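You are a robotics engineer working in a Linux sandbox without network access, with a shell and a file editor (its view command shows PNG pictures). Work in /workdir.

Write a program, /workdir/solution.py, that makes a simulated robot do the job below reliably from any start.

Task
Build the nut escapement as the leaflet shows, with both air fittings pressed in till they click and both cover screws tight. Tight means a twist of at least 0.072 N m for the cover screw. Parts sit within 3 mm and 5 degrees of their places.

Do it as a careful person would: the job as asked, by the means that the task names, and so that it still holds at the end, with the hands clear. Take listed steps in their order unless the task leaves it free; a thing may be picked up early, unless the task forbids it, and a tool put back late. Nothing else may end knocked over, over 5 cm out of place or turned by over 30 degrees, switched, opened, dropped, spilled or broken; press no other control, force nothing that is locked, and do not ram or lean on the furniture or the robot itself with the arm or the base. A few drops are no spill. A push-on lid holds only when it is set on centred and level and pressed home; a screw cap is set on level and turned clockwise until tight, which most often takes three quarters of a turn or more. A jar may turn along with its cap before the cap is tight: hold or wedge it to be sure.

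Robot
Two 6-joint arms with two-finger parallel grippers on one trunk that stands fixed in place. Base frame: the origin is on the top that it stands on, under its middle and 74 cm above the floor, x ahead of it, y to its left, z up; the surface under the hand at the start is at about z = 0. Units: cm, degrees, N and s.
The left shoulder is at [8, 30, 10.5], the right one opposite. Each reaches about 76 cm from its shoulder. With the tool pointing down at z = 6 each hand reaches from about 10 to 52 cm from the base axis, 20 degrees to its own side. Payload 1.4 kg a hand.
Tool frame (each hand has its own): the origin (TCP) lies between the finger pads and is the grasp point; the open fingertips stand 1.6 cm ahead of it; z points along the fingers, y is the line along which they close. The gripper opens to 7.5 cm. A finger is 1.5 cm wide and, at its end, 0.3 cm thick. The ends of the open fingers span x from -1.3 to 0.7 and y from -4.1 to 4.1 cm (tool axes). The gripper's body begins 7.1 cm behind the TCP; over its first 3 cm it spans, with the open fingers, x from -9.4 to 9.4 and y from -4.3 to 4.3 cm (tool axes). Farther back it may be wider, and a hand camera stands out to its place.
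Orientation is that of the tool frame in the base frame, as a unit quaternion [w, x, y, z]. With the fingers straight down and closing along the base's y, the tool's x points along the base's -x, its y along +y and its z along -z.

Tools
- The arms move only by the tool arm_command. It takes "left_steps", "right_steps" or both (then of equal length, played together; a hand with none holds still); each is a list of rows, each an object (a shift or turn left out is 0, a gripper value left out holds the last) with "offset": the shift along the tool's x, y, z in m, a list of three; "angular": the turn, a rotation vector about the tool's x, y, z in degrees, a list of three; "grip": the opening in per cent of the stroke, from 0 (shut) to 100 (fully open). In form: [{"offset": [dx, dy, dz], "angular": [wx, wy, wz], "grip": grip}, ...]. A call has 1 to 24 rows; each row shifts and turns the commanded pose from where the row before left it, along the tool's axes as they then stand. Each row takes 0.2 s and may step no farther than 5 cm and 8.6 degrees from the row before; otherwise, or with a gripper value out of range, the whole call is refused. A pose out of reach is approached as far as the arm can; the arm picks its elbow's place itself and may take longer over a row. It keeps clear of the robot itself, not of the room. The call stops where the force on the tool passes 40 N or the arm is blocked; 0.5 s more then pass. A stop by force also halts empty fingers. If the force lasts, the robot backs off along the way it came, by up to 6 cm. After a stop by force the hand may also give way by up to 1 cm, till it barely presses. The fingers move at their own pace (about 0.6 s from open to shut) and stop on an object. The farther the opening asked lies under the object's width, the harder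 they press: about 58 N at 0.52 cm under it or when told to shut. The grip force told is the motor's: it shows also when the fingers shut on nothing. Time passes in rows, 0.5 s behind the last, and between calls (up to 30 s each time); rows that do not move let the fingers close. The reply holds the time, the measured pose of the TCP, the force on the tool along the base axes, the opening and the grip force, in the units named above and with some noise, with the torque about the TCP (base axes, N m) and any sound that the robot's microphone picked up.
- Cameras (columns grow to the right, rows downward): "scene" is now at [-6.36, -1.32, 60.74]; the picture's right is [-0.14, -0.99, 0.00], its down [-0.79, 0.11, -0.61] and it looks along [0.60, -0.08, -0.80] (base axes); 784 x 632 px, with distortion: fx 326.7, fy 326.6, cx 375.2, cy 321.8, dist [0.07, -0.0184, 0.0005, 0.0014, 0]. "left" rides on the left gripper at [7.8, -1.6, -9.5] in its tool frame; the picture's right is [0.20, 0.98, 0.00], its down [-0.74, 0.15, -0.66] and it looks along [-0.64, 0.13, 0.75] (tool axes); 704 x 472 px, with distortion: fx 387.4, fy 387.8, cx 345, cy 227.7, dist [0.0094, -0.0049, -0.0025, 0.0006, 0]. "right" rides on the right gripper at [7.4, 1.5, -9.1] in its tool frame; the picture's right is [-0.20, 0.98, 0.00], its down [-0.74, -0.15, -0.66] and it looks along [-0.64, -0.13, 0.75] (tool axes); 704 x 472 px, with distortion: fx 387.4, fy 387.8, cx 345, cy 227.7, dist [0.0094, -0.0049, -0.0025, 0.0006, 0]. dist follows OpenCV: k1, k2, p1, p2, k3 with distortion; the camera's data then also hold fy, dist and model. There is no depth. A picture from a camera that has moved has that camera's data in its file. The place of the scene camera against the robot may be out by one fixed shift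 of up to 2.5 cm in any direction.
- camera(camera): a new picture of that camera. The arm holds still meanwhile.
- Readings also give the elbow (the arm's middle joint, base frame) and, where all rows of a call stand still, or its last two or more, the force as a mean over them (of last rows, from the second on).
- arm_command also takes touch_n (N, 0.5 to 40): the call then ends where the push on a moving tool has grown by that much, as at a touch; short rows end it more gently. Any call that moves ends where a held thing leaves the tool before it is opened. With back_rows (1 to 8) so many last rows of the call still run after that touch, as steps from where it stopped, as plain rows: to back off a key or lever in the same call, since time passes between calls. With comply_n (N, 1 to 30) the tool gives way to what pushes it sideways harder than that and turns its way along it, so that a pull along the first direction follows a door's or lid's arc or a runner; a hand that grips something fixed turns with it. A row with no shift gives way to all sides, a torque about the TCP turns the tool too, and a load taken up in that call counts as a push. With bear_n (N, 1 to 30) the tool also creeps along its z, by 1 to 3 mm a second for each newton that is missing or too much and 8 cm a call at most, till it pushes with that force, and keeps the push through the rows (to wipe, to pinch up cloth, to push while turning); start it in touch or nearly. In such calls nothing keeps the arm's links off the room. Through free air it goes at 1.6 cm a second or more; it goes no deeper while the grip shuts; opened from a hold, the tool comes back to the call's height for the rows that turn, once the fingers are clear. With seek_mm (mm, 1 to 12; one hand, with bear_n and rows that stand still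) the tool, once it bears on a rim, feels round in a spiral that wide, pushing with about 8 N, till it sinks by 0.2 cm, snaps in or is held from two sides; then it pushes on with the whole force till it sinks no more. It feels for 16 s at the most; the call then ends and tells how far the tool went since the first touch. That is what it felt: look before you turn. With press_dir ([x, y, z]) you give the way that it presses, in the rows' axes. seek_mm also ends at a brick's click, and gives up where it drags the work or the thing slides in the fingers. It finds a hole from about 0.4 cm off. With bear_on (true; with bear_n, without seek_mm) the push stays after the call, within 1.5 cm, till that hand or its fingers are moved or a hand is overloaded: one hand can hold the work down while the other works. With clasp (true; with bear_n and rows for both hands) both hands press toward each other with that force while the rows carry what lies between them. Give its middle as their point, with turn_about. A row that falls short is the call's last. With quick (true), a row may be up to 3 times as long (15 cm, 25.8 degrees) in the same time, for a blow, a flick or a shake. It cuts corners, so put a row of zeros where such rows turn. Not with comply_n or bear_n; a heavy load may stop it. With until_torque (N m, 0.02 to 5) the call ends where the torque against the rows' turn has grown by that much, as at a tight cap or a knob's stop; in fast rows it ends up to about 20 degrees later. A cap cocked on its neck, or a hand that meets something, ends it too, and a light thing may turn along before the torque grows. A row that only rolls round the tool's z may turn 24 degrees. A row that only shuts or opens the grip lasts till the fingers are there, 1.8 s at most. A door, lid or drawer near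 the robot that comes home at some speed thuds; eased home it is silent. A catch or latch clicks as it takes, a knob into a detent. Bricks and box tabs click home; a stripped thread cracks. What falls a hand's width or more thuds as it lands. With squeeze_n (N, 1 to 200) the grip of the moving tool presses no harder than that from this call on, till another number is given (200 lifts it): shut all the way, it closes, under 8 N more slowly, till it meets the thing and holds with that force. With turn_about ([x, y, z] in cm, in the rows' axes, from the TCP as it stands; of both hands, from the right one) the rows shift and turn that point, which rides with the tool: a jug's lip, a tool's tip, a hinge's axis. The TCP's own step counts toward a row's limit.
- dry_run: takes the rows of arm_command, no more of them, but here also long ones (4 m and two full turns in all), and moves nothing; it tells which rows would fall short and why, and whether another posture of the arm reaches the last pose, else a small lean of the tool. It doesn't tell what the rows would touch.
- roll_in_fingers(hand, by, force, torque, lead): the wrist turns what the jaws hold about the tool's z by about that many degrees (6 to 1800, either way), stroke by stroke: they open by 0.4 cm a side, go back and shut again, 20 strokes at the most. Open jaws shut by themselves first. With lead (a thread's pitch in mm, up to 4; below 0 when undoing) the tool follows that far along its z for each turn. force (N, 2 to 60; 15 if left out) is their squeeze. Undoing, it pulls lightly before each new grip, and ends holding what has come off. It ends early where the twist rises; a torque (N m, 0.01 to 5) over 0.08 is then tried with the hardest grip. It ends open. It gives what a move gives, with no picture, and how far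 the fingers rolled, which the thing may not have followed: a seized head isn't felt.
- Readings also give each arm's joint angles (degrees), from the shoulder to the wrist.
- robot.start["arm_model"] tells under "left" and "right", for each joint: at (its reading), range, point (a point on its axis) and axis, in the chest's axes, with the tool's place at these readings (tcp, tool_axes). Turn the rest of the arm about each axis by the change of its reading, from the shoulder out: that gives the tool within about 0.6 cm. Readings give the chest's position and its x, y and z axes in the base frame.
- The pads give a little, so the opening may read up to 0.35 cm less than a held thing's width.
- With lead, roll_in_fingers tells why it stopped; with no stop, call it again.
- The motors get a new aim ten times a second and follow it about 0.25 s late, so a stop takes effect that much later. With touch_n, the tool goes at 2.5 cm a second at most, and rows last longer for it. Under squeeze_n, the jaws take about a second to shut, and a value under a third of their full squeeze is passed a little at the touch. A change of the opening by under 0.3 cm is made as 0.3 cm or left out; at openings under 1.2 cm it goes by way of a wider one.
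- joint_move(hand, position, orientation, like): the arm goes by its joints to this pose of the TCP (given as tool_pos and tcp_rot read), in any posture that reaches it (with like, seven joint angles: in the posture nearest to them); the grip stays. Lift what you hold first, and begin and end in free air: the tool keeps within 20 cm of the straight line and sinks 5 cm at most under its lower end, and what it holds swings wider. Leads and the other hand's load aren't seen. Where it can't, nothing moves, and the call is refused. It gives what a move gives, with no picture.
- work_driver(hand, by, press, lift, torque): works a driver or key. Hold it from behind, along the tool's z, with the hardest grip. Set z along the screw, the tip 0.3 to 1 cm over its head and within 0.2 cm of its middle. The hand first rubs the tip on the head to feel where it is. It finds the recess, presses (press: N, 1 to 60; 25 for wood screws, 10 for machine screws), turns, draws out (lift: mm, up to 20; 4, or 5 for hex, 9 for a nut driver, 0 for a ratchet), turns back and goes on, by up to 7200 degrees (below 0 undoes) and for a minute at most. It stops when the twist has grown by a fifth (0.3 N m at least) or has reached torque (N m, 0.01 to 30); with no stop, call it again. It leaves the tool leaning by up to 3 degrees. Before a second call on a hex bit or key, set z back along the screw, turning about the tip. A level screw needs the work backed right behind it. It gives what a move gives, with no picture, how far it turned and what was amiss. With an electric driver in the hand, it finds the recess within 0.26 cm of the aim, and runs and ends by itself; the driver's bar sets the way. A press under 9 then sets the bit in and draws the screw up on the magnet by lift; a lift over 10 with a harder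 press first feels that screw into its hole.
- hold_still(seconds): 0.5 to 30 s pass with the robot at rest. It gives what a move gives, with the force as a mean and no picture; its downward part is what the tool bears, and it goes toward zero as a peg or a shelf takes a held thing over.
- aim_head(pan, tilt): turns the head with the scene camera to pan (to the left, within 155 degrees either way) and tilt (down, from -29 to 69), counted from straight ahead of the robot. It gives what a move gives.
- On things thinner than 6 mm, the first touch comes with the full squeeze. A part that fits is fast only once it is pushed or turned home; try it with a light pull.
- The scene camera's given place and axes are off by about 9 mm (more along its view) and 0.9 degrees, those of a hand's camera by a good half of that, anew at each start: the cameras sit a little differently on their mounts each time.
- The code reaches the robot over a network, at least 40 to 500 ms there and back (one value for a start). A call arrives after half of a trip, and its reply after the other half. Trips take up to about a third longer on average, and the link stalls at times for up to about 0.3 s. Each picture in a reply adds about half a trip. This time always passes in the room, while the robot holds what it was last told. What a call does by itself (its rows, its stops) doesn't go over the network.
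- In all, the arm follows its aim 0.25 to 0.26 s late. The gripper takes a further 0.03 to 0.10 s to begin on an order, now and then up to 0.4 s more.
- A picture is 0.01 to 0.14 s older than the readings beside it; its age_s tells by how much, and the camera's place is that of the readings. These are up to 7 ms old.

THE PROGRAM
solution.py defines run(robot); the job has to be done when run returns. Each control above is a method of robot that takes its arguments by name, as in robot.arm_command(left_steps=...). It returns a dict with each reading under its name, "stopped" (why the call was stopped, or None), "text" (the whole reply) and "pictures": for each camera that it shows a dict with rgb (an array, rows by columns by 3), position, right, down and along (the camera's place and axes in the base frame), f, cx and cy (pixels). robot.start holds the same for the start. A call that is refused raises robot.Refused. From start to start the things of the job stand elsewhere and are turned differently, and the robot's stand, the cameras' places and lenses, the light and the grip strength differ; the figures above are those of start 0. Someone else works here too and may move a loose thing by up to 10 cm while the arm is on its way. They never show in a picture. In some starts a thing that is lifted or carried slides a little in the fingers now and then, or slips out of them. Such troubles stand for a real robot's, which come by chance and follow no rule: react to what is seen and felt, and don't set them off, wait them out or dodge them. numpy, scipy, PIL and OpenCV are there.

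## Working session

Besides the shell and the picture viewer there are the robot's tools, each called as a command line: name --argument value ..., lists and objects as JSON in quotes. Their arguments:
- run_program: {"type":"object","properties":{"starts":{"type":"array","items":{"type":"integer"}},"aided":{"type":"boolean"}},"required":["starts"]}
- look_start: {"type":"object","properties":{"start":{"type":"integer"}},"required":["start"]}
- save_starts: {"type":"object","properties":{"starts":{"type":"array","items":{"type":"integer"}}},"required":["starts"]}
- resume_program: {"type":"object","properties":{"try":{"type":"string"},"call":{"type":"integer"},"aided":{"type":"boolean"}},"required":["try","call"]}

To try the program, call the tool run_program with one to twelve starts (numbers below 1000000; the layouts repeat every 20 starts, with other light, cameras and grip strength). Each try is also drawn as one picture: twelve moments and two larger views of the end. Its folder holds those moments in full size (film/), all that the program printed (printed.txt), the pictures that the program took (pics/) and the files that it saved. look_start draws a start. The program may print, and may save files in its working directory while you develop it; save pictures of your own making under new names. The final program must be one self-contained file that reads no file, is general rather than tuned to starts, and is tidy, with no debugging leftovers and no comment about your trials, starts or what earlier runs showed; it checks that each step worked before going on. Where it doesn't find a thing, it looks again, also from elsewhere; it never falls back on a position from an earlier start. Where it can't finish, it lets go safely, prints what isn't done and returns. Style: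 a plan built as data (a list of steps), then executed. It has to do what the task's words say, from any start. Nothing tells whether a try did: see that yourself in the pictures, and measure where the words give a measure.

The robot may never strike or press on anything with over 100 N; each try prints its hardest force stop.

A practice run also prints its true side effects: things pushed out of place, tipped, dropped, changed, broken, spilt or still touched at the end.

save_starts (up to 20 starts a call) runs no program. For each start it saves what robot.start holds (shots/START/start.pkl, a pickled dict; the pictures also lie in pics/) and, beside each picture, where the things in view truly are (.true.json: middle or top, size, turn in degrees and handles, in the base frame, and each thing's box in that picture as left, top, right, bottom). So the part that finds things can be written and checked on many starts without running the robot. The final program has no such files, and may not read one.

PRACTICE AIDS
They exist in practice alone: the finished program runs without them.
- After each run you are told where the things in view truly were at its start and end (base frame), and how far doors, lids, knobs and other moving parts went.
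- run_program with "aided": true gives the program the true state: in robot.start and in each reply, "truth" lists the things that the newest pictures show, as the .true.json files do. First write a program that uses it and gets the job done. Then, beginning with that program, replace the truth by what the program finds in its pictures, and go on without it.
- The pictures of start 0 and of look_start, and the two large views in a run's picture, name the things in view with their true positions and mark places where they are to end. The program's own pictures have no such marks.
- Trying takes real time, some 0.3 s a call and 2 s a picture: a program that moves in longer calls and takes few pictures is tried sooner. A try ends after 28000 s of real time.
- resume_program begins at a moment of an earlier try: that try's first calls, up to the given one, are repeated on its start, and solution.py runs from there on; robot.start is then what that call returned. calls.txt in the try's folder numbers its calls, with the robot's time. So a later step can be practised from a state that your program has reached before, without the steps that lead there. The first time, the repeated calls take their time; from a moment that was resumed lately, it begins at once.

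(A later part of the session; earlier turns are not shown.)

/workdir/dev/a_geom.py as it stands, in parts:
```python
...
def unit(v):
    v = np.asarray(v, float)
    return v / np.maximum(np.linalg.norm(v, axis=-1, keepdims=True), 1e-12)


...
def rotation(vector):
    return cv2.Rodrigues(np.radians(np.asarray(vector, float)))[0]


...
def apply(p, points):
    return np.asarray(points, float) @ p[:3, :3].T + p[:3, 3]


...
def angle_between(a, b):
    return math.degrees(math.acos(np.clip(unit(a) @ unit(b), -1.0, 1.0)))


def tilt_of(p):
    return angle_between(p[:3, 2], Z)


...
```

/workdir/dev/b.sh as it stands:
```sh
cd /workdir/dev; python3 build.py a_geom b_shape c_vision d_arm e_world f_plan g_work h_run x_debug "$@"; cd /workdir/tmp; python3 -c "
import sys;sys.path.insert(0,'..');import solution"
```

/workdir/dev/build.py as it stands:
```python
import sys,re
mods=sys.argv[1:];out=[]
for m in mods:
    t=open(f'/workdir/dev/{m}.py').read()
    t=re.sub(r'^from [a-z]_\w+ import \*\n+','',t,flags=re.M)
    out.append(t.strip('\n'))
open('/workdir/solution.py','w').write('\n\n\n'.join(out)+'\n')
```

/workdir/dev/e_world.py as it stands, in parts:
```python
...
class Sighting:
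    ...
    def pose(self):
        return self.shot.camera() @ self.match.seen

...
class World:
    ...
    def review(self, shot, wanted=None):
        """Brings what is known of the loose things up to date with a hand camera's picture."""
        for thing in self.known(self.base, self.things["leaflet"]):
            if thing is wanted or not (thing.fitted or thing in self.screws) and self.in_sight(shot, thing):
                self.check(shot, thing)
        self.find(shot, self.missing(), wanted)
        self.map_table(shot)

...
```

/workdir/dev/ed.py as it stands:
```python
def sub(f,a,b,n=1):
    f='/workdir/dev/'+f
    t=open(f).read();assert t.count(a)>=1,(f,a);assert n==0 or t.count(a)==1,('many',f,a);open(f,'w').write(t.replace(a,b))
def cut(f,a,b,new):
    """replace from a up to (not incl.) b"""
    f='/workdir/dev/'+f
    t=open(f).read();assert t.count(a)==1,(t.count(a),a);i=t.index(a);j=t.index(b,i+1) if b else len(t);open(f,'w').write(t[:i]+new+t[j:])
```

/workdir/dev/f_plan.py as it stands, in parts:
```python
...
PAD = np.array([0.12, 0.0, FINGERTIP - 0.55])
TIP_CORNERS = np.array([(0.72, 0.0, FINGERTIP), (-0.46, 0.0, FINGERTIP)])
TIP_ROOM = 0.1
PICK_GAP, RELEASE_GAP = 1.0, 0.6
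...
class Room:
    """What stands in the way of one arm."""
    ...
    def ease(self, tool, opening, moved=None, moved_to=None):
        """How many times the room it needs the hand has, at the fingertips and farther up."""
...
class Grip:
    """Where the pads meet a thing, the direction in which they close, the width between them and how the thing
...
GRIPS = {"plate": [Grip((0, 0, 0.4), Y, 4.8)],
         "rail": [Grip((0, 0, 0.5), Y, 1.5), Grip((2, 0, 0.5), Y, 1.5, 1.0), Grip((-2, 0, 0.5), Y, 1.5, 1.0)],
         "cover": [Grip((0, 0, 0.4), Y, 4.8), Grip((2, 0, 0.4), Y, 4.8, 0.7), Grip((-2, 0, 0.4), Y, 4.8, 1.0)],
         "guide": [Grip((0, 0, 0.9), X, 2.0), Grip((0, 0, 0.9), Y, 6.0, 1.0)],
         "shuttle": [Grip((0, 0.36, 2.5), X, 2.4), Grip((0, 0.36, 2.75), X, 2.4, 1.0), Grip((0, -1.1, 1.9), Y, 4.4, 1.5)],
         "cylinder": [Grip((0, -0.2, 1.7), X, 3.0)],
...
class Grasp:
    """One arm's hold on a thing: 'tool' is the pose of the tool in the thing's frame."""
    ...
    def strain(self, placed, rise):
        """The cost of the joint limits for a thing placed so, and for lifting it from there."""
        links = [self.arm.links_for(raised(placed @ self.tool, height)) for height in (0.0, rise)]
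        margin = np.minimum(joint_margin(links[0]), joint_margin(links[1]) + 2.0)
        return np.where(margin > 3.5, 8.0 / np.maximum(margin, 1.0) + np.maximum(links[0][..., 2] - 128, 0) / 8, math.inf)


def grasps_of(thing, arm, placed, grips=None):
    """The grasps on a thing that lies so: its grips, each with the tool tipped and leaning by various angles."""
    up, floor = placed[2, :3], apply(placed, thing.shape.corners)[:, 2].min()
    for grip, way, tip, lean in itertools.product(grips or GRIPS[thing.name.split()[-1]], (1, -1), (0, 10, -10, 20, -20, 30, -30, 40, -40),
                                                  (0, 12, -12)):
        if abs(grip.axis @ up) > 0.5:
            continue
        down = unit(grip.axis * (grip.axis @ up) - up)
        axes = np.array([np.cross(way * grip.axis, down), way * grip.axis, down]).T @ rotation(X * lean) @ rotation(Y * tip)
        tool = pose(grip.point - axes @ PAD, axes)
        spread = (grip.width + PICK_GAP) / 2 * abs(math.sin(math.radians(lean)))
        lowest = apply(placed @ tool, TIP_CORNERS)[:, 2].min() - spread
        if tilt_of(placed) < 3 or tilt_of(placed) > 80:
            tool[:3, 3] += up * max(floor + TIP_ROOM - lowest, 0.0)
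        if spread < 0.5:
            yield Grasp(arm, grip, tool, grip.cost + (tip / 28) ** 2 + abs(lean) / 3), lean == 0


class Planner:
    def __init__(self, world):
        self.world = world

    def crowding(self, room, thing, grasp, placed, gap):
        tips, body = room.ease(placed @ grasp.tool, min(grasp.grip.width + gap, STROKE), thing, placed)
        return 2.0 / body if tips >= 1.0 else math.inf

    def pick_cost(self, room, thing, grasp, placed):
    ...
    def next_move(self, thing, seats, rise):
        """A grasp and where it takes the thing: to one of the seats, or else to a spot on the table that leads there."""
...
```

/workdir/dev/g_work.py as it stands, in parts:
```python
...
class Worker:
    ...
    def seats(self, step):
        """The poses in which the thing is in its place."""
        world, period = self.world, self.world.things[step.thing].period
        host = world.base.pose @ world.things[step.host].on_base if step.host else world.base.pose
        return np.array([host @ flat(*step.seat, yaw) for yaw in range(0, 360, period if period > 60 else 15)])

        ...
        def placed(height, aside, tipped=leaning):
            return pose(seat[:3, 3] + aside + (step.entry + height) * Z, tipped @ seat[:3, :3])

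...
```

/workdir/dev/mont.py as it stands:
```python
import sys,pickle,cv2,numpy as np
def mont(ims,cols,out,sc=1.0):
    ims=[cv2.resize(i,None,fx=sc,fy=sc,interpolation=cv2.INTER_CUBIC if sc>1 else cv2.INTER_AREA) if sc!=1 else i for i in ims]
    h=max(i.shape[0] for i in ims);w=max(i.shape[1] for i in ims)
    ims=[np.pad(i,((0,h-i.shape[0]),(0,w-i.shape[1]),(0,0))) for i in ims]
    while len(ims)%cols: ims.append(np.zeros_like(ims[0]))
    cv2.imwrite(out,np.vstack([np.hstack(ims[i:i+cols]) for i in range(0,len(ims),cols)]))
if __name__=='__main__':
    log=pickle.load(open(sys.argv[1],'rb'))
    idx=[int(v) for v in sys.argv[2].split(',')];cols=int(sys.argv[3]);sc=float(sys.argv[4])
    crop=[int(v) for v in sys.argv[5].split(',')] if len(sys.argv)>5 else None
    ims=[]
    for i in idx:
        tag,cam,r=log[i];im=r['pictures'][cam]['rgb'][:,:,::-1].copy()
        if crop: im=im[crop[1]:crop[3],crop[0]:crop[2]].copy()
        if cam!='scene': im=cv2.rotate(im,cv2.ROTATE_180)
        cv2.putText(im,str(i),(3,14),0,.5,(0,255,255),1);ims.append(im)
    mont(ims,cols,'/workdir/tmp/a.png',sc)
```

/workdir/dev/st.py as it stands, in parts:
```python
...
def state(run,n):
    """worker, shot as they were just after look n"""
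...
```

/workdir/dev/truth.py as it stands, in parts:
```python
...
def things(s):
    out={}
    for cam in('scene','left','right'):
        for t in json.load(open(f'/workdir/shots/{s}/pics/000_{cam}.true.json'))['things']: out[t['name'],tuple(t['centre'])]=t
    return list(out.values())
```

```bash
cd /workdir/dev; cat c_vision.py; cat st.py lg.sh mo.py truth.py ed.py
```

```text
from b_shape import *


# ---------------------------------------------------------------------------
# Pictures, and fitting a shape's edges to them
# ---------------------------------------------------------------------------

# Each colour's range of warmth, greenness and brightness, as logarithms counted from the mat's.
COLOURS = {"mat": ((-0.25, 0.2), (-0.15, 0.15), (-9, 9)),
           "grey": ((0.2, 0.9), (-0.13, 0.13), (-9, 9)),
           "chrome": ((0.15, 0.9), (-0.13, 0.13), (-9, 9)),
           "light": ((0.3, 0.95), (-0.13, 0.13), (-0.2, 9)),
           "dark": ((0.2, 0.85), (-0.13, 0.13), (-9, 0.3)),
           "brass": ((0.95, 9), (0.09, 9), (-9, 9)),
           "amber": ((0.75, 1.9), (0.02, 0.35), (-9, 0.4)),
           "brown": ((0.85, 1.8), (-0.2, 0.05), (-9, 9)),
           "red": ((0.8, 9), (-9, -0.25), (-9, 9)),
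           "orange": ((1.3, 9), (-0.38, 0.2), (-0.3, 9)),
           "blue": ((-9, -0.2), (-0.25, 0.35), (-9, 9))}
COLOUR_INDEX = {name: index for index, name in enumerate(COLOURS)}
DIRECTIONS = 8


def tones(rgb):
    red, green, blue = np.log(cv2.GaussianBlur(rgb.astype(np.float32), (0, 0), 0.7) + 6).transpose(2, 0, 1)
    return np.stack([red - blue, green - blue - 0.55 * (red - blue), (red + green + blue) / 3])


def mat_tone(rgb):
    """The tone of the blue mat, which fills much of the picture."""
    values = tones(rgb).reshape(3, -1)
    bluish = values[0] < np.percentile(values[0], 12) + 0.1
    return np.median(values[:, bluish], axis=1)


class Picture:
    def __init__(self, data, mat):
        self.rgb, self.mat = data["rgb"], mat
        self.focal = np.array([data["f"], data.get("fy", data["f"])])
        self.centre = np.array([data["cx"], data["cy"]])
        self.lens = np.array(data.get("dist", np.zeros(5)), float)
        self.size = np.array(self.rgb.shape[1::-1])
        self.image = cv2.GaussianBlur(self.rgb.astype(np.float32) / 255, (0, 0), 0.6)
        self.blind = np.zeros(self.rgb.shape[:2], np.uint8)

    def project(self, points):
        """Pixels of points in the camera's frame."""
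        depth = np.maximum(points[..., 2], 0.5)
        x, y = np.clip(points[..., 0] / depth, -3, 3), np.clip(points[..., 1] / depth, -3, 3)
        k1, k2, p1, p2, k3 = self.lens
        r = np.minimum(x * x + y * y, 2.6)
        bulge = 1 + r * (k1 + r * (k2 + r * k3))
        return self.centre + self.focal * np.stack([x * bulge + 2 * p1 * x * y + p2 * (r + 2 * x * x),
                                                    y * bulge + 2 * p2 * x * y + p1 * (r + 2 * y * y)], axis=-1)

    def rays(self, pixels):
        plane = ((np.array(pixels, float) - self.centre) / self.focal).reshape(-1, 1, 2)
        return np.c_[cv2.undistortPoints(plane, np.eye(3), self.lens).reshape(-1, 2), np.ones(len(plane))]

    def at(self, layer, pixels):
        columns, rows = np.clip(np.round(pixels), 0, self.size - 1).astype(int).T
        return layer[..., rows, columns]

    def shows(self, pixels):
        return ((pixels > 3) & (pixels < self.size - 4)).all(axis=-1) & (self.at(self.blind, pixels) == 0)

    def silhouette(self, shape, seen, margin=0):
        layer = np.zeros_like(self.blind)
        for block in shape.blocks:
            corners = apply(seen, block.corners)
            if corners[:, 2].min() > 0.5:
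                cv2.fillConvexPoly(layer, cv2.convexHull(np.round(self.project(corners)).astype(np.int32)), 1)
        return cv2.dilate(layer, np.ones((2 * margin + 1,) * 2, np.uint8))

    def colours(self):
        """For each colour, how well each pixel has it."""
        values = tones(self.rgb) - self.mat[:, None, None].astype(np.float32)
        layers = {name: np.min([np.clip(0.5 + np.minimum(value - low, high - value) / soft, 0, 1)
                                for value, (low, high), soft in zip(values, ranges, (0.16, 0.08, 0.4))], axis=0)
                  for name, ranges in COLOURS.items()}
        glare = np.clip((self.image[..., :2].min(axis=2) - 0.85) / 0.1, 0, 0.8)
        for name, alike in (("brass", glare), ("amber", glare), ("grey", glare), ("chrome", glare),
                            ("light", 0.7 * layers["grey"]), ("dark", 0.5 * layers["grey"])):
            layers[name] = np.maximum(layers[name], alike)
        return np.array(list(layers.values()))

    def slopes(self):
        """For each direction, how clearly each pixel lies on an edge with that normal."""
        across, down = (cv2.Sobel(self.image, -1, *order) / 8 for order in ((1, 0), (0, 1)))
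        xx, yy, xy = (across ** 2).sum(axis=2), (down ** 2).sum(axis=2), (across * down).sum(axis=2)
        contrast = (xx + yy) / (self.image.mean(axis=2) + 0.15) ** 2
        angle = np.arctan2(2 * xy, xx - yy)
        return np.array([contrast / (contrast + 0.07 ** 2) * np.maximum(np.cos(angle - 2 * np.pi * k / DIRECTIONS), 0) ** 2
                         for k in range(DIRECTIONS)], np.float32)

    def crossings(self, pixels, normals, reach):
        """Offsets and strengths of the strongest edges across each normal."""
        steps = np.arange(-reach - 1.5, reach + 1.6, 0.5)
        profile = sum(cv2.remap(self.image, ((pixels + aside * normals[:, ::-1] * (-1, 1))[:, None]
                                             + steps[:, None] * normals[:, None]).astype(np.float32),
                                None, cv2.INTER_CUBIC, borderMode=cv2.BORDER_REPLICATE) for aside in (-1, 0, 1)) / 3
        slope = np.linalg.norm(profile[:, 2:] - profile[:, :-2], axis=2)
        before, here, after = slope[:, :-2], slope[:, 1:-1], slope[:, 2:]
        peak = (here > before) & (here >= after)
        strength = peak * here / (profile[:, 2:-2].mean(axis=2) + 0.15)
        offset = steps[2:-2] + peak * 0.25 * (before - after) / np.minimum(before - 2 * here + after, -1e-9)
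        best = np.argsort(-strength, axis=1)[:, :5]
        return np.take_along_axis(offset, best, 1), np.take_along_axis(strength, best, 1)


class View:
    """A shape to be found in a picture, and the screens (shape and pose in the camera's frame) that may hide it."""

    def __init__(self, picture, shape, screens=()):
        self.picture, self.shape, self.screens = picture, shape, screens

    def scale(self, seen):
        """Pixels to the centimetre."""
        return self.picture.focal[0] / norm(apply(seen, self.shape.middle))

    def open_to_sight(self, points):
        clear = self.picture.shows(self.picture.project(points)) & (points[:, 2] > 2)
        for shape, seen in self.screens:
            back = inverse(seen)
            clear[clear] = ~shape.hides(back[:3, 3], apply(back, points[clear]), 0.06)
        return clear

    def edges(self, seen):
        """Points, weights, pixels and normals of the edges in sight, and their share of all that face the camera."""
        rows = self.shape.edges(inverse(seen)[:3, 3])
        points = apply(seen, rows[:, :3])
        pixels = self.picture.project(points)
        run = self.picture.project(points + 0.01 * rows[:, 3:6] @ seen[:3, :3].T) - pixels
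        keep = self.open_to_sight(points) & (np.linalg.norm(run, axis=1) * points[:, 2] > 0.002 * self.picture.focal[0])
        return rows[keep, :3], rows[keep, 6], pixels[keep], unit(run[keep])[:, ::-1] * (-1, 1), keep.sum() / max(len(keep), 1)

    def shifts(self, seen, points, normals):
        """How each edge point moves along its normal, in pixels, as the pose changes."""
        local = apply(seen, points)
        scaled = normals * self.picture.focal / local[:, 2:]
        along = np.c_[scaled, -(scaled * local[:, :2]).sum(axis=1) / local[:, 2]] @ seen[:3, :3]
        return np.c_[along, np.radians(np.cross(points, along))]

    def colouring(self, seen):
        """How well the silhouette has the shape's colours, and how well its surroundings lack them."""
        _, inner, inner_colours, outer, outer_colours = self.shape.outline(inverse(seen)[:3, 3])
        means = []
        for points, colours, mirroring in ((inner, inner_colours, 0.5), (outer, outer_colours, 0.0)):
            points = apply(seen, points)
            clear = self.open_to_sight(points)
            layers = self.picture.at(self.picture.colours, self.picture.project(points[clear]))
            values = layers[[COLOUR_INDEX[colour] for colour in colours[clear]], np.arange(clear.sum())]
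            values = np.maximum(values, mirroring * (colours[clear] == "chrome"))
            means.append((values.sum() + 0.5) / (len(values) + 1))
        return float(means[0]), float(1 - means[1])


class Match:
    """A pose in the camera's frame, its spread, and the share of the edges that the picture bears out."""

    def __init__(self, seen, spread, support=0.0, in_sight=0.0, count=0):
        self.seen, self.spread, self.support, self.in_sight, self.count = seen, spread, support, in_sight, count


def nearest_edges(offsets, strengths, expected, blur):
    """The likely offset of each edge point and the trust in it."""
    odds = strengths ** 2 / (strengths ** 2 + 0.06 ** 2) * np.sqrt(np.minimum(strengths, 0.6))
    odds = odds * np.exp(-0.5 * ((offsets - expected[:, None]) / blur) ** 2)
    total = odds.sum(axis=1)
    return (odds * offsets).sum(axis=1) / np.maximum(total, 1e-12), total / (total + 0.03)


def fit(views, start, expected, spread, blur):
    """Moves a pose till the edges lie on the pictures' edges, starting from 'blur' pixels off."""
    seen, stiffness = start, np.linalg.inv(spread)
    for blur in np.geomspace(max(blur, 1.0), 0.7, 3 + int(2.2 * math.log(max(blur, 1.0)))):
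        found = []
        for view in views:
            points, weights, pixels, normals, in_sight = view.edges(seen)
            if len(points) < 8:
                return Match(expected, spread)
            found.append((view, points, weights, pixels, normals,
                          view.picture.crossings(pixels, normals, max(3, round(2.5 * blur)))))
        for _ in range(3):
            total, pull = stiffness.copy(), -stiffness @ twist_of(inverse(expected) @ seen)
            borne, weight = 0.0, 0.0
            for view, points, weights, pixels, normals, crossings in found:
                moved = ((view.picture.project(apply(seen, points)) - pixels) * normals).sum(axis=1)
                offset, trust = nearest_edges(*crossings, moved, blur)
                shifts = view.shifts(seen, points, normals)
                weighted = shifts.T * trust * weights / (2 * blur) ** 2
                total, pull = total + weighted @ shifts, pull + weighted @ (offset - moved)
                borne, weight = borne + trust @ weights, weight + weights.sum()
            seen = seen @ from_twist(np.linalg.solve(total, pull))
    return Match(seen, np.linalg.inv(total), borne / weight, in_sight, len(points))


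def best_fit(views, expected, spread, tries=1):
    """The best of several fits that start scattered as widely as the pose is uncertain."""
    points, _, _, normals, _ = views[0].edges(expected)
    if len(points) < 8:
        return Match(expected, spread)
    shifts = views[0].shifts(expected, points, normals)
    blur = math.sqrt(((shifts @ spread) * shifts).sum(axis=1).mean())
    scatter = np.random.default_rng(0).multivariate_normal(np.zeros(6), spread, tries)
    matches = [fit(views, expected, expected, spread, min(blur, 14.0))]
    for index, twist in enumerate(scatter[1:]):
        matches.append(fit(views, expected @ from_twist(twist * (index > 0)), expected, spread, min(blur / 2, 3 + index % 3 * 3)))
    return max(matches, key=lambda match: match.support * match.count ** 0.25
               * (1 - 0.002 * surprise(twist_of(inverse(expected) @ match.seen), spread)))


def surprise(change, spread):
    return float(change @ np.linalg.solve(spread, change))


def spread_of(*deviations):
    return np.diag(np.square(np.array(deviations, float)))


def carrier(relative):
    """What a small change of one frame does to another, which has the pose 'relative' in the first."""
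    axes, origin = relative[:3, :3], relative[:3, 3]
    return np.block([[axes.T, axes.T @ np.radians(np.cross(np.eye(3), origin)).T], [np.zeros((3, 3)), axes.T]])


def carried(spread, relative):
    return carrier(relative) @ spread @ carrier(relative).T


# ---------------------------------------------------------------------------
# Searching a picture for a shape that lies in a known way, anywhere and turned anyhow
# ---------------------------------------------------------------------------

TILE = 48


class Search:
    def __init__(self, picture, camera, taken, blind):
        """'camera' is the camera's pose; 'taken' marks the pixels of other things and 'blind' those of the robot."""
        self.picture, self.camera, self.blind = picture, camera, blind
        self.taken = np.maximum(taken, blind).astype(np.float32)
        self.stacks = {}

    def stack(self, step):
        """Edge layers, then colour layers, then layers for the lack of each colour, one cell to 'step' pixels."""
        if step not in self.stacks:
            free, seeing = 1 - self.taken, 1 - self.blind
            slopes = np.array([cv2.dilate(layer, np.ones((step | 1,) * 2, np.uint8)) for layer in self.picture.slopes])
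            layers = np.vstack([(1.4 * slopes - 0.8 * slopes.mean(axis=0)) * seeing + 0.2 * (1 - seeing),
                                self.picture.colours * free + 0.4 * self.taken,
                                (1 - self.picture.colours) * free + 0.7 * self.taken]).astype(np.float32)
            cells = np.array([cv2.GaussianBlur(cv2.blur(layer, (step | 1,) * 2)[::step, ::step], (0, 0), 0.6) for layer in layers])
            width = TILE // step
            padded = np.pad(cells, ((0, 0), (width, width), (width, width)), constant_values=0.25)
            self.stacks[step] = np.lib.stride_tricks.sliding_window_view(padded, (width, width), axis=(1, 2))
        return self.stacks[step]

    def on_plane(self, pixels, height):
        rays = self.picture.rays(pixels) @ self.camera[:3, :3].T
        return self.camera[:3, 3] + rays * (height - self.camera[2, 3]) / np.minimum(rays[:, 2:], -0.05)

    def scores(self, shape, placed, step):
        """How well the shape matches at each shift within a tile."""
        seen = inverse(self.camera) @ placed
        edges, inner, inner_colours, outer, outer_colours = shape.outline(inverse(seen)[:3, 3])
        pixels = self.picture.project(apply(seen, np.vstack([edges[:, :3], inner, outer, edges[:, :3] + 0.05 * edges[:, 3:6]])))
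        run = pixels[-len(edges):] - pixels[:len(edges)]
        layers = np.r_[np.round(np.arctan2(run[:, 0], -run[:, 1]) / np.pi * DIRECTIONS).astype(int) % DIRECTIONS,
                       [DIRECTIONS + COLOUR_INDEX[colour] for colour in inner_colours],
                       [DIRECTIONS + len(COLOURS) + COLOUR_INDEX[colour] for colour in outer_colours]].astype(int)
        weights = np.r_[0.5 * edges[:, 6] / edges[:, 6].sum(), np.full(len(inner), 0.33 / len(inner)),
                        np.full(len(outer), 0.17 / max(len(outer), 1))].astype(np.float32)
        stack = self.stack(step)
        cells = np.round(pixels[:-len(edges)] / step).astype(int) + TILE // step - TILE // step // 2
        columns, rows = np.clip(cells, 0, np.array(stack.shape[2:0:-1]) - 1).T
        return np.tensordot(weights, stack[layers, rows, columns], 1)

    def candidates(self, shape, lying, period, allowed, count):
        """The best poses, each 'lying' moved and turned in the plane; the looks repeat every 'period' degrees."""
        middle = apply(lying, shape.middle)
        lying = shift(-middle[0], -middle[1]) @ lying
        own = self.picture.colours[[COLOUR_INDEX[colour] for colour in set(shape.skin[2])]].max(axis=0) * (1 - self.taken)
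        own, found = cv2.blur(own, (3, 3)), []
        for u, v in itertools.product(*(range(TILE // 2, size + TILE // 2, TILE) for size in self.picture.size)):
            spot = self.on_plane([(u, v)], middle[2])[0]
            distance = norm(spot - self.camera[:3, 3])
            scale = self.picture.focal[0] / apply(inverse(self.camera), spot)[2]
            half = TILE // 2 + int(0.3 * shape.radius * scale)
            coloured = own[max(v - half, 0):v + half, max(u - half, 0):u + half]
            if not allowed(spot, 0.13 * distance) or (coloured > 0.5).sum() < min(0.25 * (shape.radius * scale) ** 2, 250):
                continue
            step = max(size for size in (1, 2, 3, 4, 6, 8) if size <= max(1, (0.12 + 0.04 * shape.radius) * scale))
            turns = np.arange(0, period, period / math.ceil(period / min(20, 3.2 * math.degrees(step / scale / shape.radius))))
            scores = np.array([self.scores(shape, flat(*spot[:2], yaw=yaw) @ lying, step) for yaw in turns])
            peaks = (scores == maximum_filter(scores, (3, 7, 7), mode=("wrap", "nearest", "nearest"))) & (scores > 0.8 * scores.max())
            for index, row, column in np.argwhere(peaks):
                pixel = np.array([u, v]) + (np.array([column, row]) - TILE // step // 2) * step
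                found.append((scores[index, row, column], self.on_plane([pixel], middle[2])[0], turns[index]))
        chosen = []
        for _, spot, yaw in sorted(found, key=lambda item: -item[0]):
            if len(chosen) < count and allowed(spot, 0.0) and all(
                    norm(spot - other) > 0.3 + 0.15 * shape.radius or abs(wrap((yaw - turned) * 360 / period)) * period / 360 > 25
                    for other, turned in chosen):
                chosen.append((spot, yaw))
        return [flat(*spot[:2], yaw=yaw) @ lying for spot, yaw in chosen]
from dbg import *
from h_run import *
class Rob:
    def __init__(s,start): s.start=start
_start=pickle.load(open('/workdir/shots/0/start.pkl','rb'))
def state(run,n):
    """worker, shot as they were just after look n"""
    d=pickle.load(open(glob.glob(f'/workdir/runs/{run}*')[0]+f'/s{n:03d}.pkl','rb'));s=d['state']
    k=Worker(Rob(_start));w=k.world
    w.errors.values,w.errors.spread,w.base_anchor,w.mats,w.bare=s['values'],s['spread'],s['anchor'],s['mats'],s['bare']
    for n_,(p,st,ob,c,ls) in s['things'].items():
        t=w.things[n_];t.pose,t.stance,t.on_base,t.confirmed,t.last_spot=p,st,ob,c,ls
    for a,(q,pl,op,cam,h,sh) in zip(w.arms,s['arms']):
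        a.joints,a.play,a.opening,a.camera,a.shoulder=q,pl,op,cam,sh;a.aim=q.copy();a.reading=tool_pose(sh,q)
        if h:
            g=Grip((0,0,0),X,1);g.__dict__.update(h[3]);a.held=Held(w.things[h[0]],g,h[1]);a.held.settled=h[2]
    pic=dict(d['pic']);pic['rgb']=cv2.imdecode(pic['rgb'],1)
    arm={'left':w.arms[0],'right':w.arms[1]}.get(d['cam'])
    return k,Shot(pic,w.mats[d['cam']],w.errors,w.arms,arm)
#!/bin/sh
# lg.sh run from to
grep -v "${4:-  seen}\|SWEEP\|LET_GO\|CLOSE_ON" /workdir/runs/$1*/log.txt | awk -v a=$2 -v b=$3 '$1>=a && $1<=b' | sed 's/ out [0-9.]*//; s/  */ /g; s/array//g; s/\[ /[/g; s/ \]/]/g' | cut -c1-${5:-170}
import sys,glob,cv2
from mont import mont
run=glob.glob(f'/workdir/runs/{sys.argv[1]}*')[0];ims=[]
for n in sys.argv[2].split(','):
    im=cv2.imread(f'{run}/o{int(n):03d}.jpg')
    if len(sys.argv)>5:
        x0,y0,x1,y1=map(int,sys.argv[5].split(','));im=im[y0:y1,x0:x1].copy();cv2.putText(im,n,(5,28),0,1,(0,255,255),2)
    ims.append(im)
mont(ims,int(sys.argv[3]),'/workdir/tmp/a.png',float(sys.argv[4]))
import json,glob,pickle,numpy as np
def things(s):
    out={}
    for cam in('scene','left','right'):
        for t in json.load(open(f'/workdir/shots/{s}/pics/000_{cam}.true.json'))['things']: out[t['name'],tuple(t['centre'])]=t
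    return list(out.values())
def sub(f,a,b,n=1):
    f='/workdir/dev/'+f
    t=open(f).read();assert t.count(a)>=1,(f,a);assert n==0 or t.count(a)==1,('many',f,a);open(f,'w').write(t.replace(a,b))
def cut(f,a,b,new):
    """replace from a up to (not incl.) b"""
    f='/workdir/dev/'+f
    t=open(f).read();assert t.count(a)==1,(t.count(a),a);i=t.index(a);j=t.index(b,i+1) if b else len(t);open(f,'w').write(t[:i]+new+t[j:])
```

```bash
cd /workdir/dev; sh lg.sh 020_start25 30 900 XXXX 150 | grep -v "trim\|  base\|  held" | tail -50; echo ------; sh lg.sh 020_start27 30 900 XXXX 150 | grep -v "trim\|  base\|  held" | tail -22
```

```text
 85.5 #13 seen second rail [26.06 10.28 1.7] yaw 108 tilt 0 sup 0.93 in 0.83 vis 0.66 
 102.0 #14 seen cylinder [14.13 -15.04 1.41] yaw -141 tilt 0 sup 0.87 in 0.89 vis 0.76 
 102.0 #14 seen sensor [20.5 -19.64 2.52] yaw 14 tilt 0 sup 0.85 in 0.59 vis 1.00 
 112.9 #15 seen holder [47.27 -28.4 1.29] yaw 96 tilt 0 sup 0.87 in 0.95 vis 0.85 
 112.9 #15 seen second fitting [45.66 -36.04 0.55] yaw -8 tilt 88 sup 0.82 in 0.87 vis 0.90 
 112.9 #15 plan plate ('right', ([0. , 0. , 0.4]), 'tilt 10', ([71., 32., 84., 58., -7., -34.])) True None
 118.6 #16 seen plate [19.99 8.05 1.61] yaw 109 tilt 0 sup 0.93 in 0.94 vis 0.66 
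 118.6 #16 seen first rail [30.43 11.67 1.68] yaw 109 tilt 0 sup 0.91 in 0.86 vis 0.93 
 118.6 #16 seen second rail [26.08 10.2 1.69] yaw 109 tilt 0 sup 0.93 in 0.82 vis 0.75 
 118.6 #16 seen plate rest [24.19 9.7 0.48] yaw 109 tilt 1 sup 0.87 in 0.92 vis 0.38 
 118.6 #16 plan plate ('right', ([0. , 0. , 0.4]), 'tilt 10', ([71., 32., 83., 59., -7., -35.])) True None
 122.5 #17 seen plate [19.82 8.14 1.6] yaw 109 tilt 0 sup 0.92 in 0.94 vis 0.91 
 129.4 #17 forget plate
 129.4 #17 closed 4.79 4.8
 129.4 #17 ENTER
 135.9 #18 held plate [0.15 -0.01 -0.01 0.2 0.18 0.26] sup 0.92 n 193 open 4.79 true err [0.21 0.4 0.1] tilt 0.5/1
 135.9 #18 base [-0.05 0.07 0.04 0.13 0.04 0.23] sup 0.86 in 0.98 vis 0.09 n 53 sd [0.049, 0.014, 0.024]
 137.3 #19 held plate [0.15 -0.01 -0.01 0.18 0.19 0.29] sup 0.92 n 194 open 4.79 true err [0.12 -0.03 0.05] tilt 0.6/1
 137.3 #19 base [-0.01 -0.03 -0.01 -0.03 -0.04 0.07] sup 0.87 in 0.97 vis 0.09 n 55 sd [0.045, 0.014, 0.022]
 146.7 #19 height 2.42 off [0.01 -0.03 2.42 -0.38 0. 0.09] lag [-0.27 0.63 -0.09 -0.48 -0.19 -0.34] F [-0.9 0.9 0.6]
 153.4 #19 height 2.48 off [0.06 -0.14 2.48 -0.55 0.04 0.] lag [-0.29 0.66 -1.61 -0.43 0.48 -0.48] F [-3.5 -3.1 -3.6]
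 162.4 #19 height 2.48 off [0.14 -0.04 2.48 0.31 0.16 -0.04] lag [-0.23 0.8 -1.11 0.04 -0.31 0.34] F [-3.7 -4.1 -1.1]
 168.9 #19 height 1.83 off [-0.16 -0.02 1.83 0.29 0.8 -0.37] lag [-0.38 0.01 0.11 -0.49 0.54 0.15] F [-1.2 -0.8 -1.9]
 170.8 #19 height 0.01 off [-0.06 0.11 0.01 0.3 0.18 -0.04] lag [0.5 0.02 0.57 -1.32 -0.29 -0.42] F [0.8 -1.2 0.9]
 175.6 #20 base [-0.03 -0.06 -0.01 -0.16 0.05 0.16] sup 0.81 in 0.88 vis 0.28 n 162 sd [0.021, 0.011, 0.022]
 175.6 #20 SITS plate True [0.03 0.03 0.05 -0.06 -0.18 -0.] sup 0.94
 175.6 #20 plan first rail ('left', ([0. , 0. , 0.5]), 'tilt 10', ([-39., 10., 114., 48., 6., 35.])) True None
 185.9 #21 seen first rail [30.43 11.65 1.68] yaw 109 tilt 0 sup 0.90 in 0.99 vis 0.79 
 185.9 #21 seen second rail [26.01 10.06 1.58] yaw 109 tilt 7 sup 0.96 in 1.00 vis 0.58 loose
 185.9 #21 seen cover rest [47.28 15.64 0.59] yaw 90 tilt 0 sup 0.87 in 0.89 vis 0.55 
 185.9 #21 plan first rail ('left', ([0. , 0. , 0.5]), 'tilt 10', ([-39., 11., 114., 48., 5., 35.])) True None
 188.8 #22 seen first rail [30.46 11.7 1.69] yaw 109 tilt 0 sup 0.91 in 0.95 vis 0.89 
 196.9 #22 forget first rail
 196.9 #22 closed 1.45 1.5
 196.9 #22 ENTER
 201.8 #23 held first rail [0.06 0.01 0.01 0.05 -0.25 0.11] sup 0.93 n 112 open 1.45 true err [0.07 -0.22 -0.04] tilt 0.7/1
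 201.8 #23 base [0.03 -0.16 -0.05 -0.18 -0.07 -0.] sup 0.88 in 0.92 vis 0.32 n 199 sd [0.017, 0.009, 0.016]
 204.4 #24 held first rail [0.06 0.01 0.01 0.09 -0.26 0.1] sup 0.93 n 112 open 1.45 true err [-0.04 -0.01 0.11] tilt 0.7/0
 204.4 #24 base [-0.04 -0.04 0.04 -0.09 -0.06 0.08] sup 0.88 in 0.94 vis 0.30 n 190 sd [0.015, 0.009, 0.015]
 206.7 #24 height 1.54 off [0.02 0.05 1.54 0.52 -0.02 -0.41] lag [-0.43 1.57 0.31 0.67 0.48 0.21] F [-0.1 1.1 2.1]
 211.0 #24 height 1.15 off [0.02 -0.05 1.15 0.91 -0.8 -0.08] lag [0.13 0.81 -0.68 0.14 -0.28 0.38] F [-3.7 4.7 -2.]
 212.5 #24 height 0.06 off [0.01 0.05 0.06 -0.01 -0. 0.17] lag [-0.4 -1.06 0.63 -1.01 -0.23 -0.5] F [4.2 -6.5 2.8]
 217.8 #25 base [-0.01 -0.06 0.05 -0.06 -0.02 0.1] sup 0.88 in 0.94 vis 0.50 n 317 sd [0.017, 0.008, 0.015]
 217.8 #25 SITS first rail True [0.03 0.05 0.01 -0.06 0.08 -0.14] sup 0.94
 217.8 #25 plan second rail None True None
 217.8 #25 SETBACK no grasp fits the second rail where it lies
 217.8 #25 RECOVER
 221.8 #25 plan second rail None True None
 221.8 #25 SETBACK no grasp fits the second rail where it lies
 221.8 #25 RECOVER
------
 281.0 #30 height -0.01 off [0.06 0.04 -0.01 -0.03 0.29 0.24] lag [-0.16 0.97 0.71 -1.02 0.15 -0.52] F [1.9 0.4 4.6]
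 287.2 #31 base [0.1 -0. 0.06 -0.04 -0.16 -0.03] sup 0.90 in 0.89 vis 0.48 n 295 sd [0.017, 0.007, 0.015]
 287.2 #31 SITS second rail True [0.03 0.04 0. -0.03 0.1 0.16] sup 0.93
 293.4 #32 seen leaflet [66.42 -3.67 13.33] yaw -89 tilt 0 sup 0.96 in 0.94 vis 1.00 
 293.4 #32 seen driver [47.99 -5.94 1.53] yaw -116 tilt 0 sup 0.83 in 0.69 vis 1.00 
 293.4 #32 seen stand [37.76 -27. 1.17] yaw -90 tilt 0 sup 0.94 in 0.85 vis 1.00 
 293.4 #32 seen holder [47.64 -24.08 1.26] yaw 93 tilt 0 sup 0.91 in 0.84 vis 1.00 
 293.4 #32 seen shuttle [30.63 -27.26 1.43] yaw 5 tilt 0 sup 0.91 in 0.86 vis 1.00 
 293.4 #32 seen cylinder [30.68 -42.45 1.31] yaw -33 tilt 0 sup 0.91 in 0.61 vis 1.00 
 293.4 #32 seen second fitting [50.76 -31.58 0.46] yaw -78 tilt 88 sup 0.87 in 0.68 vis 1.00 
 335.7 #35 seen plate rest [24.29 22.24 0.56] yaw 119 tilt 1 sup 0.87 in 0.88 vis 0.55 
 356.1 #37 seen guide [18.97 -20.29 0.87] yaw 115 tilt 0 sup 0.95 in 0.93 vis 1.00 
 356.1 #37 seen sensor [26.2 -18.2 2.5] yaw 11 tilt 0 sup 0.90 in 0.57 vis 1.00 
 356.1 #37 seen first fitting [23.67 -25.81 0.54] yaw 87 tilt 88 sup 0.71 in 0.78 vis 1.00 
 361.8 #38 seen cover rest [42.9 20.63 0.56] yaw 90 tilt 1 sup 0.88 in 0.93 vis 0.87 
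 361.8 #38 seen cover [46.5 25.14 2.13] yaw -86 tilt 23 sup 0.85 in 0.72 vis 0.93 loose
 361.8 #38 plan cover None True None
 361.8 #38 SETBACK no grasp fits the cover where it lies
 361.8 #38 RECOVER
 371.7 #38 plan cover None True None
 371.7 #38 SETBACK no grasp fits the cover where it lies
 371.7 #38 RECOVER
```

```bash
cd /workdir; python3 - <<'E'
import sys;sys.path.insert(0,'dev')
from truth import things
for t in things(0): print(t)
E
```

```text
{'name': 'brass wear plate', 'centre': [17.9, 16.2, 1.6], 'size': [12.0, 4.8, 0.8], 'yaw': -98.0, 'tilt': 0, 'foot_top_z': [1.2, 2.0]}
{'name': 'track rail', 'centre': [24.3, 15.3, 1.7], 'size': [12.0, 1.5, 1.0], 'yaw': -98.0, 'tilt': 0, 'foot_top_z': [1.2, 2.2]}
{'name': 'track rail', 'centre': [28.9, 14.7, 1.7], 'size': [12.0, 1.5, 1.0], 'yaw': -98.0, 'tilt': 0, 'foot_top_z': [1.2, 2.2]}
{'name': 'amber cover', 'centre': [42.0, 30.3, 0.9], 'size': [12.0, 4.8, 1.8], 'yaw': -54.0, 'tilt': 0, 'foot_top_z': [0.0, 1.8]}
{'name': 'white shuttle', 'centre': [19.1, 2.0, 1.4], 'size': [2.4, 6.6, 2.8], 'yaw': 161.0, 'tilt': 0, 'foot_top_z': [0.0, 2.8]}
{'name': 'red guide', 'centre': [23.4, -27.8, 0.9], 'size': [2.0, 6.0, 1.8], 'yaw': 132.0, 'tilt': 0, 'foot_top_z': [0.0, 1.8]}
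{'name': 'orange sensor', 'centre': [44.5, -17.3, 2.6], 'size': [1.9, 1.9, 5.1], 'yaw': -162.0, 'tilt': 0, 'foot_top_z': [0.0, 5.1], 'box': [532, 137, 593, 192]}
{'name': 'air fitting', 'centre': [21.3, -20.1, 0.6], 'size': [1.3, 1.3, 2.7], 'yaw': 36.0, 'tilt': 88, 'foot_top_z': [-0.1, 1.3]}
{'name': 'air fitting', 'centre': [53.6, -32.5, 0.6], 'size': [1.3, 1.3, 2.7], 'yaw': -136.0, 'tilt': 88, 'foot_top_z': [-0.1, 1.3], 'box': [325, 276, 358, 299]}
{'name': 'cover screw', 'centre': [45.5, -25.2, 2.4], 'size': [0.9, 0.9, 3.9], 'yaw': -88.0, 'tilt': 0, 'foot_top_z': [0.4, 4.3], 'box': [423, 195, 440, 218]}
{'name': 'cover screw', 'centre': [45.6, -29.6, 2.4], 'size': [0.9, 0.9, 3.9], 'yaw': -88.0, 'tilt': 0, 'foot_top_z': [0.4, 4.3], 'box': [353, 208, 368, 233]}
{'name': 'fitting stand', 'centre': [38.0, -31.5, 1.2], 'size': [14.0, 4.0, 2.4], 'yaw': -90.0, 'tilt': 0, 'foot_top_z': [0.0, 2.4], 'box': [166, 25, 435, 156]}
{'name': 'screw holder', 'centre': [45.6, -27.4, 1.3], 'size': [9.0, 4.0, 2.6], 'yaw': -88.0, 'tilt': 0, 'foot_top_z': [0.0, 2.6], 'box': [317, 146, 463, 242]}
{'name': 'cover rest', 'centre': [38.3, 21.3, 0.6], 'size': [7.0, 6.0, 1.2], 'yaw': -100.0, 'tilt': 0, 'foot_top_z': [0.0, 1.2]}
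{'name': 'plate rest', 'centre': [22.4, 15.6, 0.6], 'size': [7.0, 15.0, 1.2], 'yaw': -98.0, 'tilt': 0, 'foot_top_z': [0.0, 1.2]}
{'name': 'escapement base', 'centre': [32.8, -7.8, 2.2], 'size': [19.5, 15.5, 4.3], 'yaw': -90.0, 'tilt': 0, 'foot_top_z': [0.0, 4.3], 'box': [546, -23, 715, 91]}
```

```bash
cd /workdir; python3 - <<'E'
import sys;sys.path.insert(0,'dev')
from truth import things
import collections
for s in range(20):
    T=things(s)
    names=collections.Counter(t['name'] for t in T)
    print(s,[ (t['name'],t['centre'],t['yaw']) for t in T if 'driver' in t['name'] or t['name'] in('escapement base',)], len(T), set(names)-set(t['name'] for t in things(0)))
E
cat runs/020_start27/printed.txt | head -40; ls runs/020_start27 | head -5; ls runs/020_start27 | tail -8
```

```text
0 [('escapement base', [32.8, -7.8, 2.2], -90.0)] 16 set()
1 [('escapement base', [32.8, -7.8, 2.2], -90.0)] 16 {'air cylinder'}
2 [] 16 {'air cylinder'}
3 [] 16 {'air cylinder'}
4 [('bench screwdriver', [47.2, 17.8, 1.5], -86.0), ('escapement base', [32.8, 12.2, 2.2], -90.0)] 16 {'air cylinder', 'bench screwdriver'}
5 [('bench screwdriver', [45.5, -10.6, 1.5], -90.0)] 16 {'air cylinder', 'bench screwdriver'}
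6 [] 16 {'air cylinder'}
7 [] 16 {'air cylinder'}
8 [] 16 {'air cylinder'}
9 [] 16 {'air cylinder'}
10 [] 16 {'air cylinder'}
11 [('bench screwdriver', [43.5, 19.1, 1.5], -75.0)] 16 {'air cylinder', 'bench screwdriver'}
12 [('escapement base', [32.8, -7.8, 2.2], -90.0)] 16 {'air cylinder'}
13 [('bench screwdriver', [45.2, 19.7, 1.5], -89.0), ('escapement base', [32.8, 22.2, 2.2], -90.0)] 16 {'air cylinder', 'bench screwdriver', 'leaflet'}
14 [] 16 {'air cylinder'}
15 [] 16 {'air cylinder'}
16 [] 16 {'air cylinder'}
17 [] 16 {'air cylinder'}
18 [('bench screwdriver', [46.3, 23.6, 1.5], -86.0), ('escapement base', [32.8, 22.2, 2.2], -90.0)] 16 {'air cylinder', 'bench screwdriver', 'leaflet'}
19 [] 16 {'air cylinder'}
Setback: no grasp fits the cover where it lies.
Setback: no grasp fits the cover where it lies.
Not done: cover, first screw, second screw.
fitted 3 pics 38 cpu 103
calls.txt
film
film.png
log.txt
moves.pkl
s032.pkl
s033.pkl
s034.pkl
s035.pkl
s036.pkl
s037.pkl
s038.pkl
solution.py
```

```bash
cd /workdir/dev; python3 mo.py 020_start27 38 1 0.8; python3 - <<'E'
from ed import *
cut('f_plan.py','def grasps_of','class Planner','''def grasps_of(thing, arm, placed, grips=None):
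    """The grasps on a thing that lies so: its grips, each with the tool tipped and leaning by various angles."""
    up = placed[2, :3] if tilt_of(placed) > 45 else Z
    floor, aslant = (thing.shape.corners @ up).min(), angle_between(up, placed[2, :3]) > 3
    for grip, way, tip, lean in itertools.product(grips or GRIPS[thing.name.split()[-1]], (1, -1), (0, 10, -10, 20, -20, 30, -30, 40, -40),
                                                  (0, 12, -12)):
        if abs(grip.axis @ up) > 0.5:
            continue
        down = unit(grip.axis * (grip.axis @ up) - up)
        axes = np.array([np.cross(way * grip.axis, down), way * grip.axis, down]).T @ rotation(X * lean) @ rotation(Y * tip)
        tool = pose(grip.point - axes @ PAD, axes)
        spread = (grip.width + PICK_GAP) / 2 * abs(math.sin(math.radians(lean)))
        tool[:3, 3] += up * max(floor + TIP_ROOM + spread - (apply(tool, TIP_CORNERS) @ up).min(), 0.0)
        if spread < 0.5:
            yield Grasp(arm, grip, tool, grip.cost + (tip / 28) ** 2 + abs(lean) / 3), lean == 0


''')
sub('f_plan.py','floor, aslant = (thing.shape.corners @ up).min(), angle_between(up, placed[2, :3]) > 3','floor = (thing.shape.corners @ up).min()')
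E
cat > t33.py <<'E'
from st import *
np.set_printoptions(precision=2,suppress=True)
k,sh=state('020_start27',38);w=k.world
th=w.things['cover'];w.review(sh,th);print(th.pose,th.stance)
for arm in w.arms:
    room=Room(w,arm)
    for g,sq in grasps_of(th,arm,th.pose):
        if not sq: continue
        s=g.strain(th.pose,2.5)
        if s<99: print(arm.side,g.grip.point,'%.2f %.2f'%(g.cost,s),np.array(room.ease(th.pose@g.tool,g.grip.width+1,th,th.pose)),np.array(room.ease(th.pose@g.tool,g.grip.width+.6,th,th.pose)))
E
python3 t33.py
```

```text
[[ 0.07  0.92  0.39 46.16]
 [-1.    0.06  0.04 25.1 ]
 [ 0.01 -0.39  0.92  1.33]
 [ 0.    0.    0.    1.  ]] None
```

View /workdir/tmp/a.png

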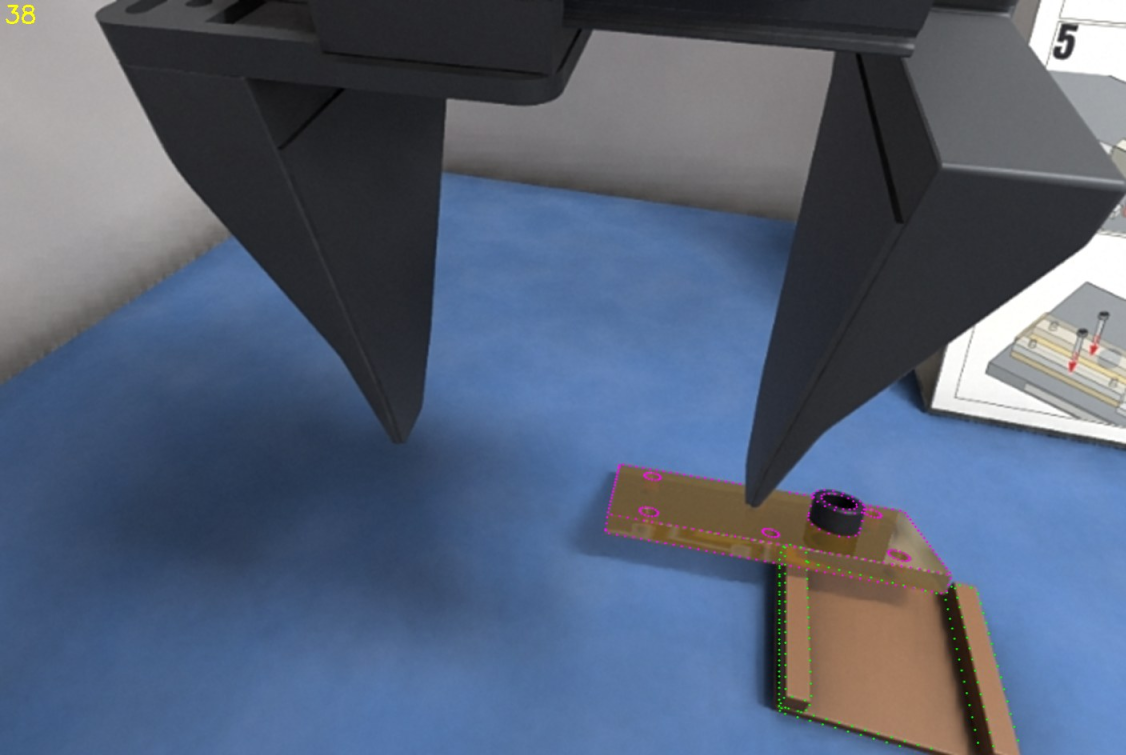

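```bash
cd /workdir/dev; python3 - <<'E'
from ed import *
sub('f_plan.py','''Grip((-2, 0, 0.4), Y, 4.8, 1.0)],
         "guide"''','''Grip((-2, 0, 0.4), Y, 4.8, 1.0),
                   Grip((2.6, 0, 1.45), X, 1.88, 4.0), Grip((2.6, 0, 1.45), Y, 1.88, 4.0)],
         "guide"''')
E
python3 t33.py; cat >> t33.py <<'E'
st=PLAN[8];print(k.planner.next_move(th,k.seats(st),st.entry+.8))
E
python3 t33.py | tail -5
cat > q1.py <<'E'
PLAN=[s for s in PLAN if s.thing in ('plate','first rail','second rail','cover','first screw','second screw')]
E
sh b.sh q1
```

```text
[[ 0.07  0.92  0.39 46.16]
 [-1.    0.06  0.04 25.1 ]
 [ 0.01 -0.39  0.92  1.33]
 [ 0.    0.    0.    1.  ]] None
left [2.6  0.   1.45] 4.51 2.02 [-0.29  7.12] [-0.29  7.12]
left [2.6  0.   1.45] 5.15 0.37 [-0.97  8.06] [-0.97  8.06]
left [2.6  0.   1.45] 6.04 0.21 [-1.37  6.91] [-1.37  6.68]
 [ 0.    0.    0.    1.  ]] None
left [2.6  0.   1.45] 4.51 2.02 [-0.29  7.12] [-0.29  7.12]
left [2.6  0.   1.45] 5.15 0.37 [-0.97  8.06] [-0.97  8.06]
left [2.6  0.   1.45] 6.04 0.21 [-1.37  6.91] [-1.37  6.68]
(None, None, True)
```

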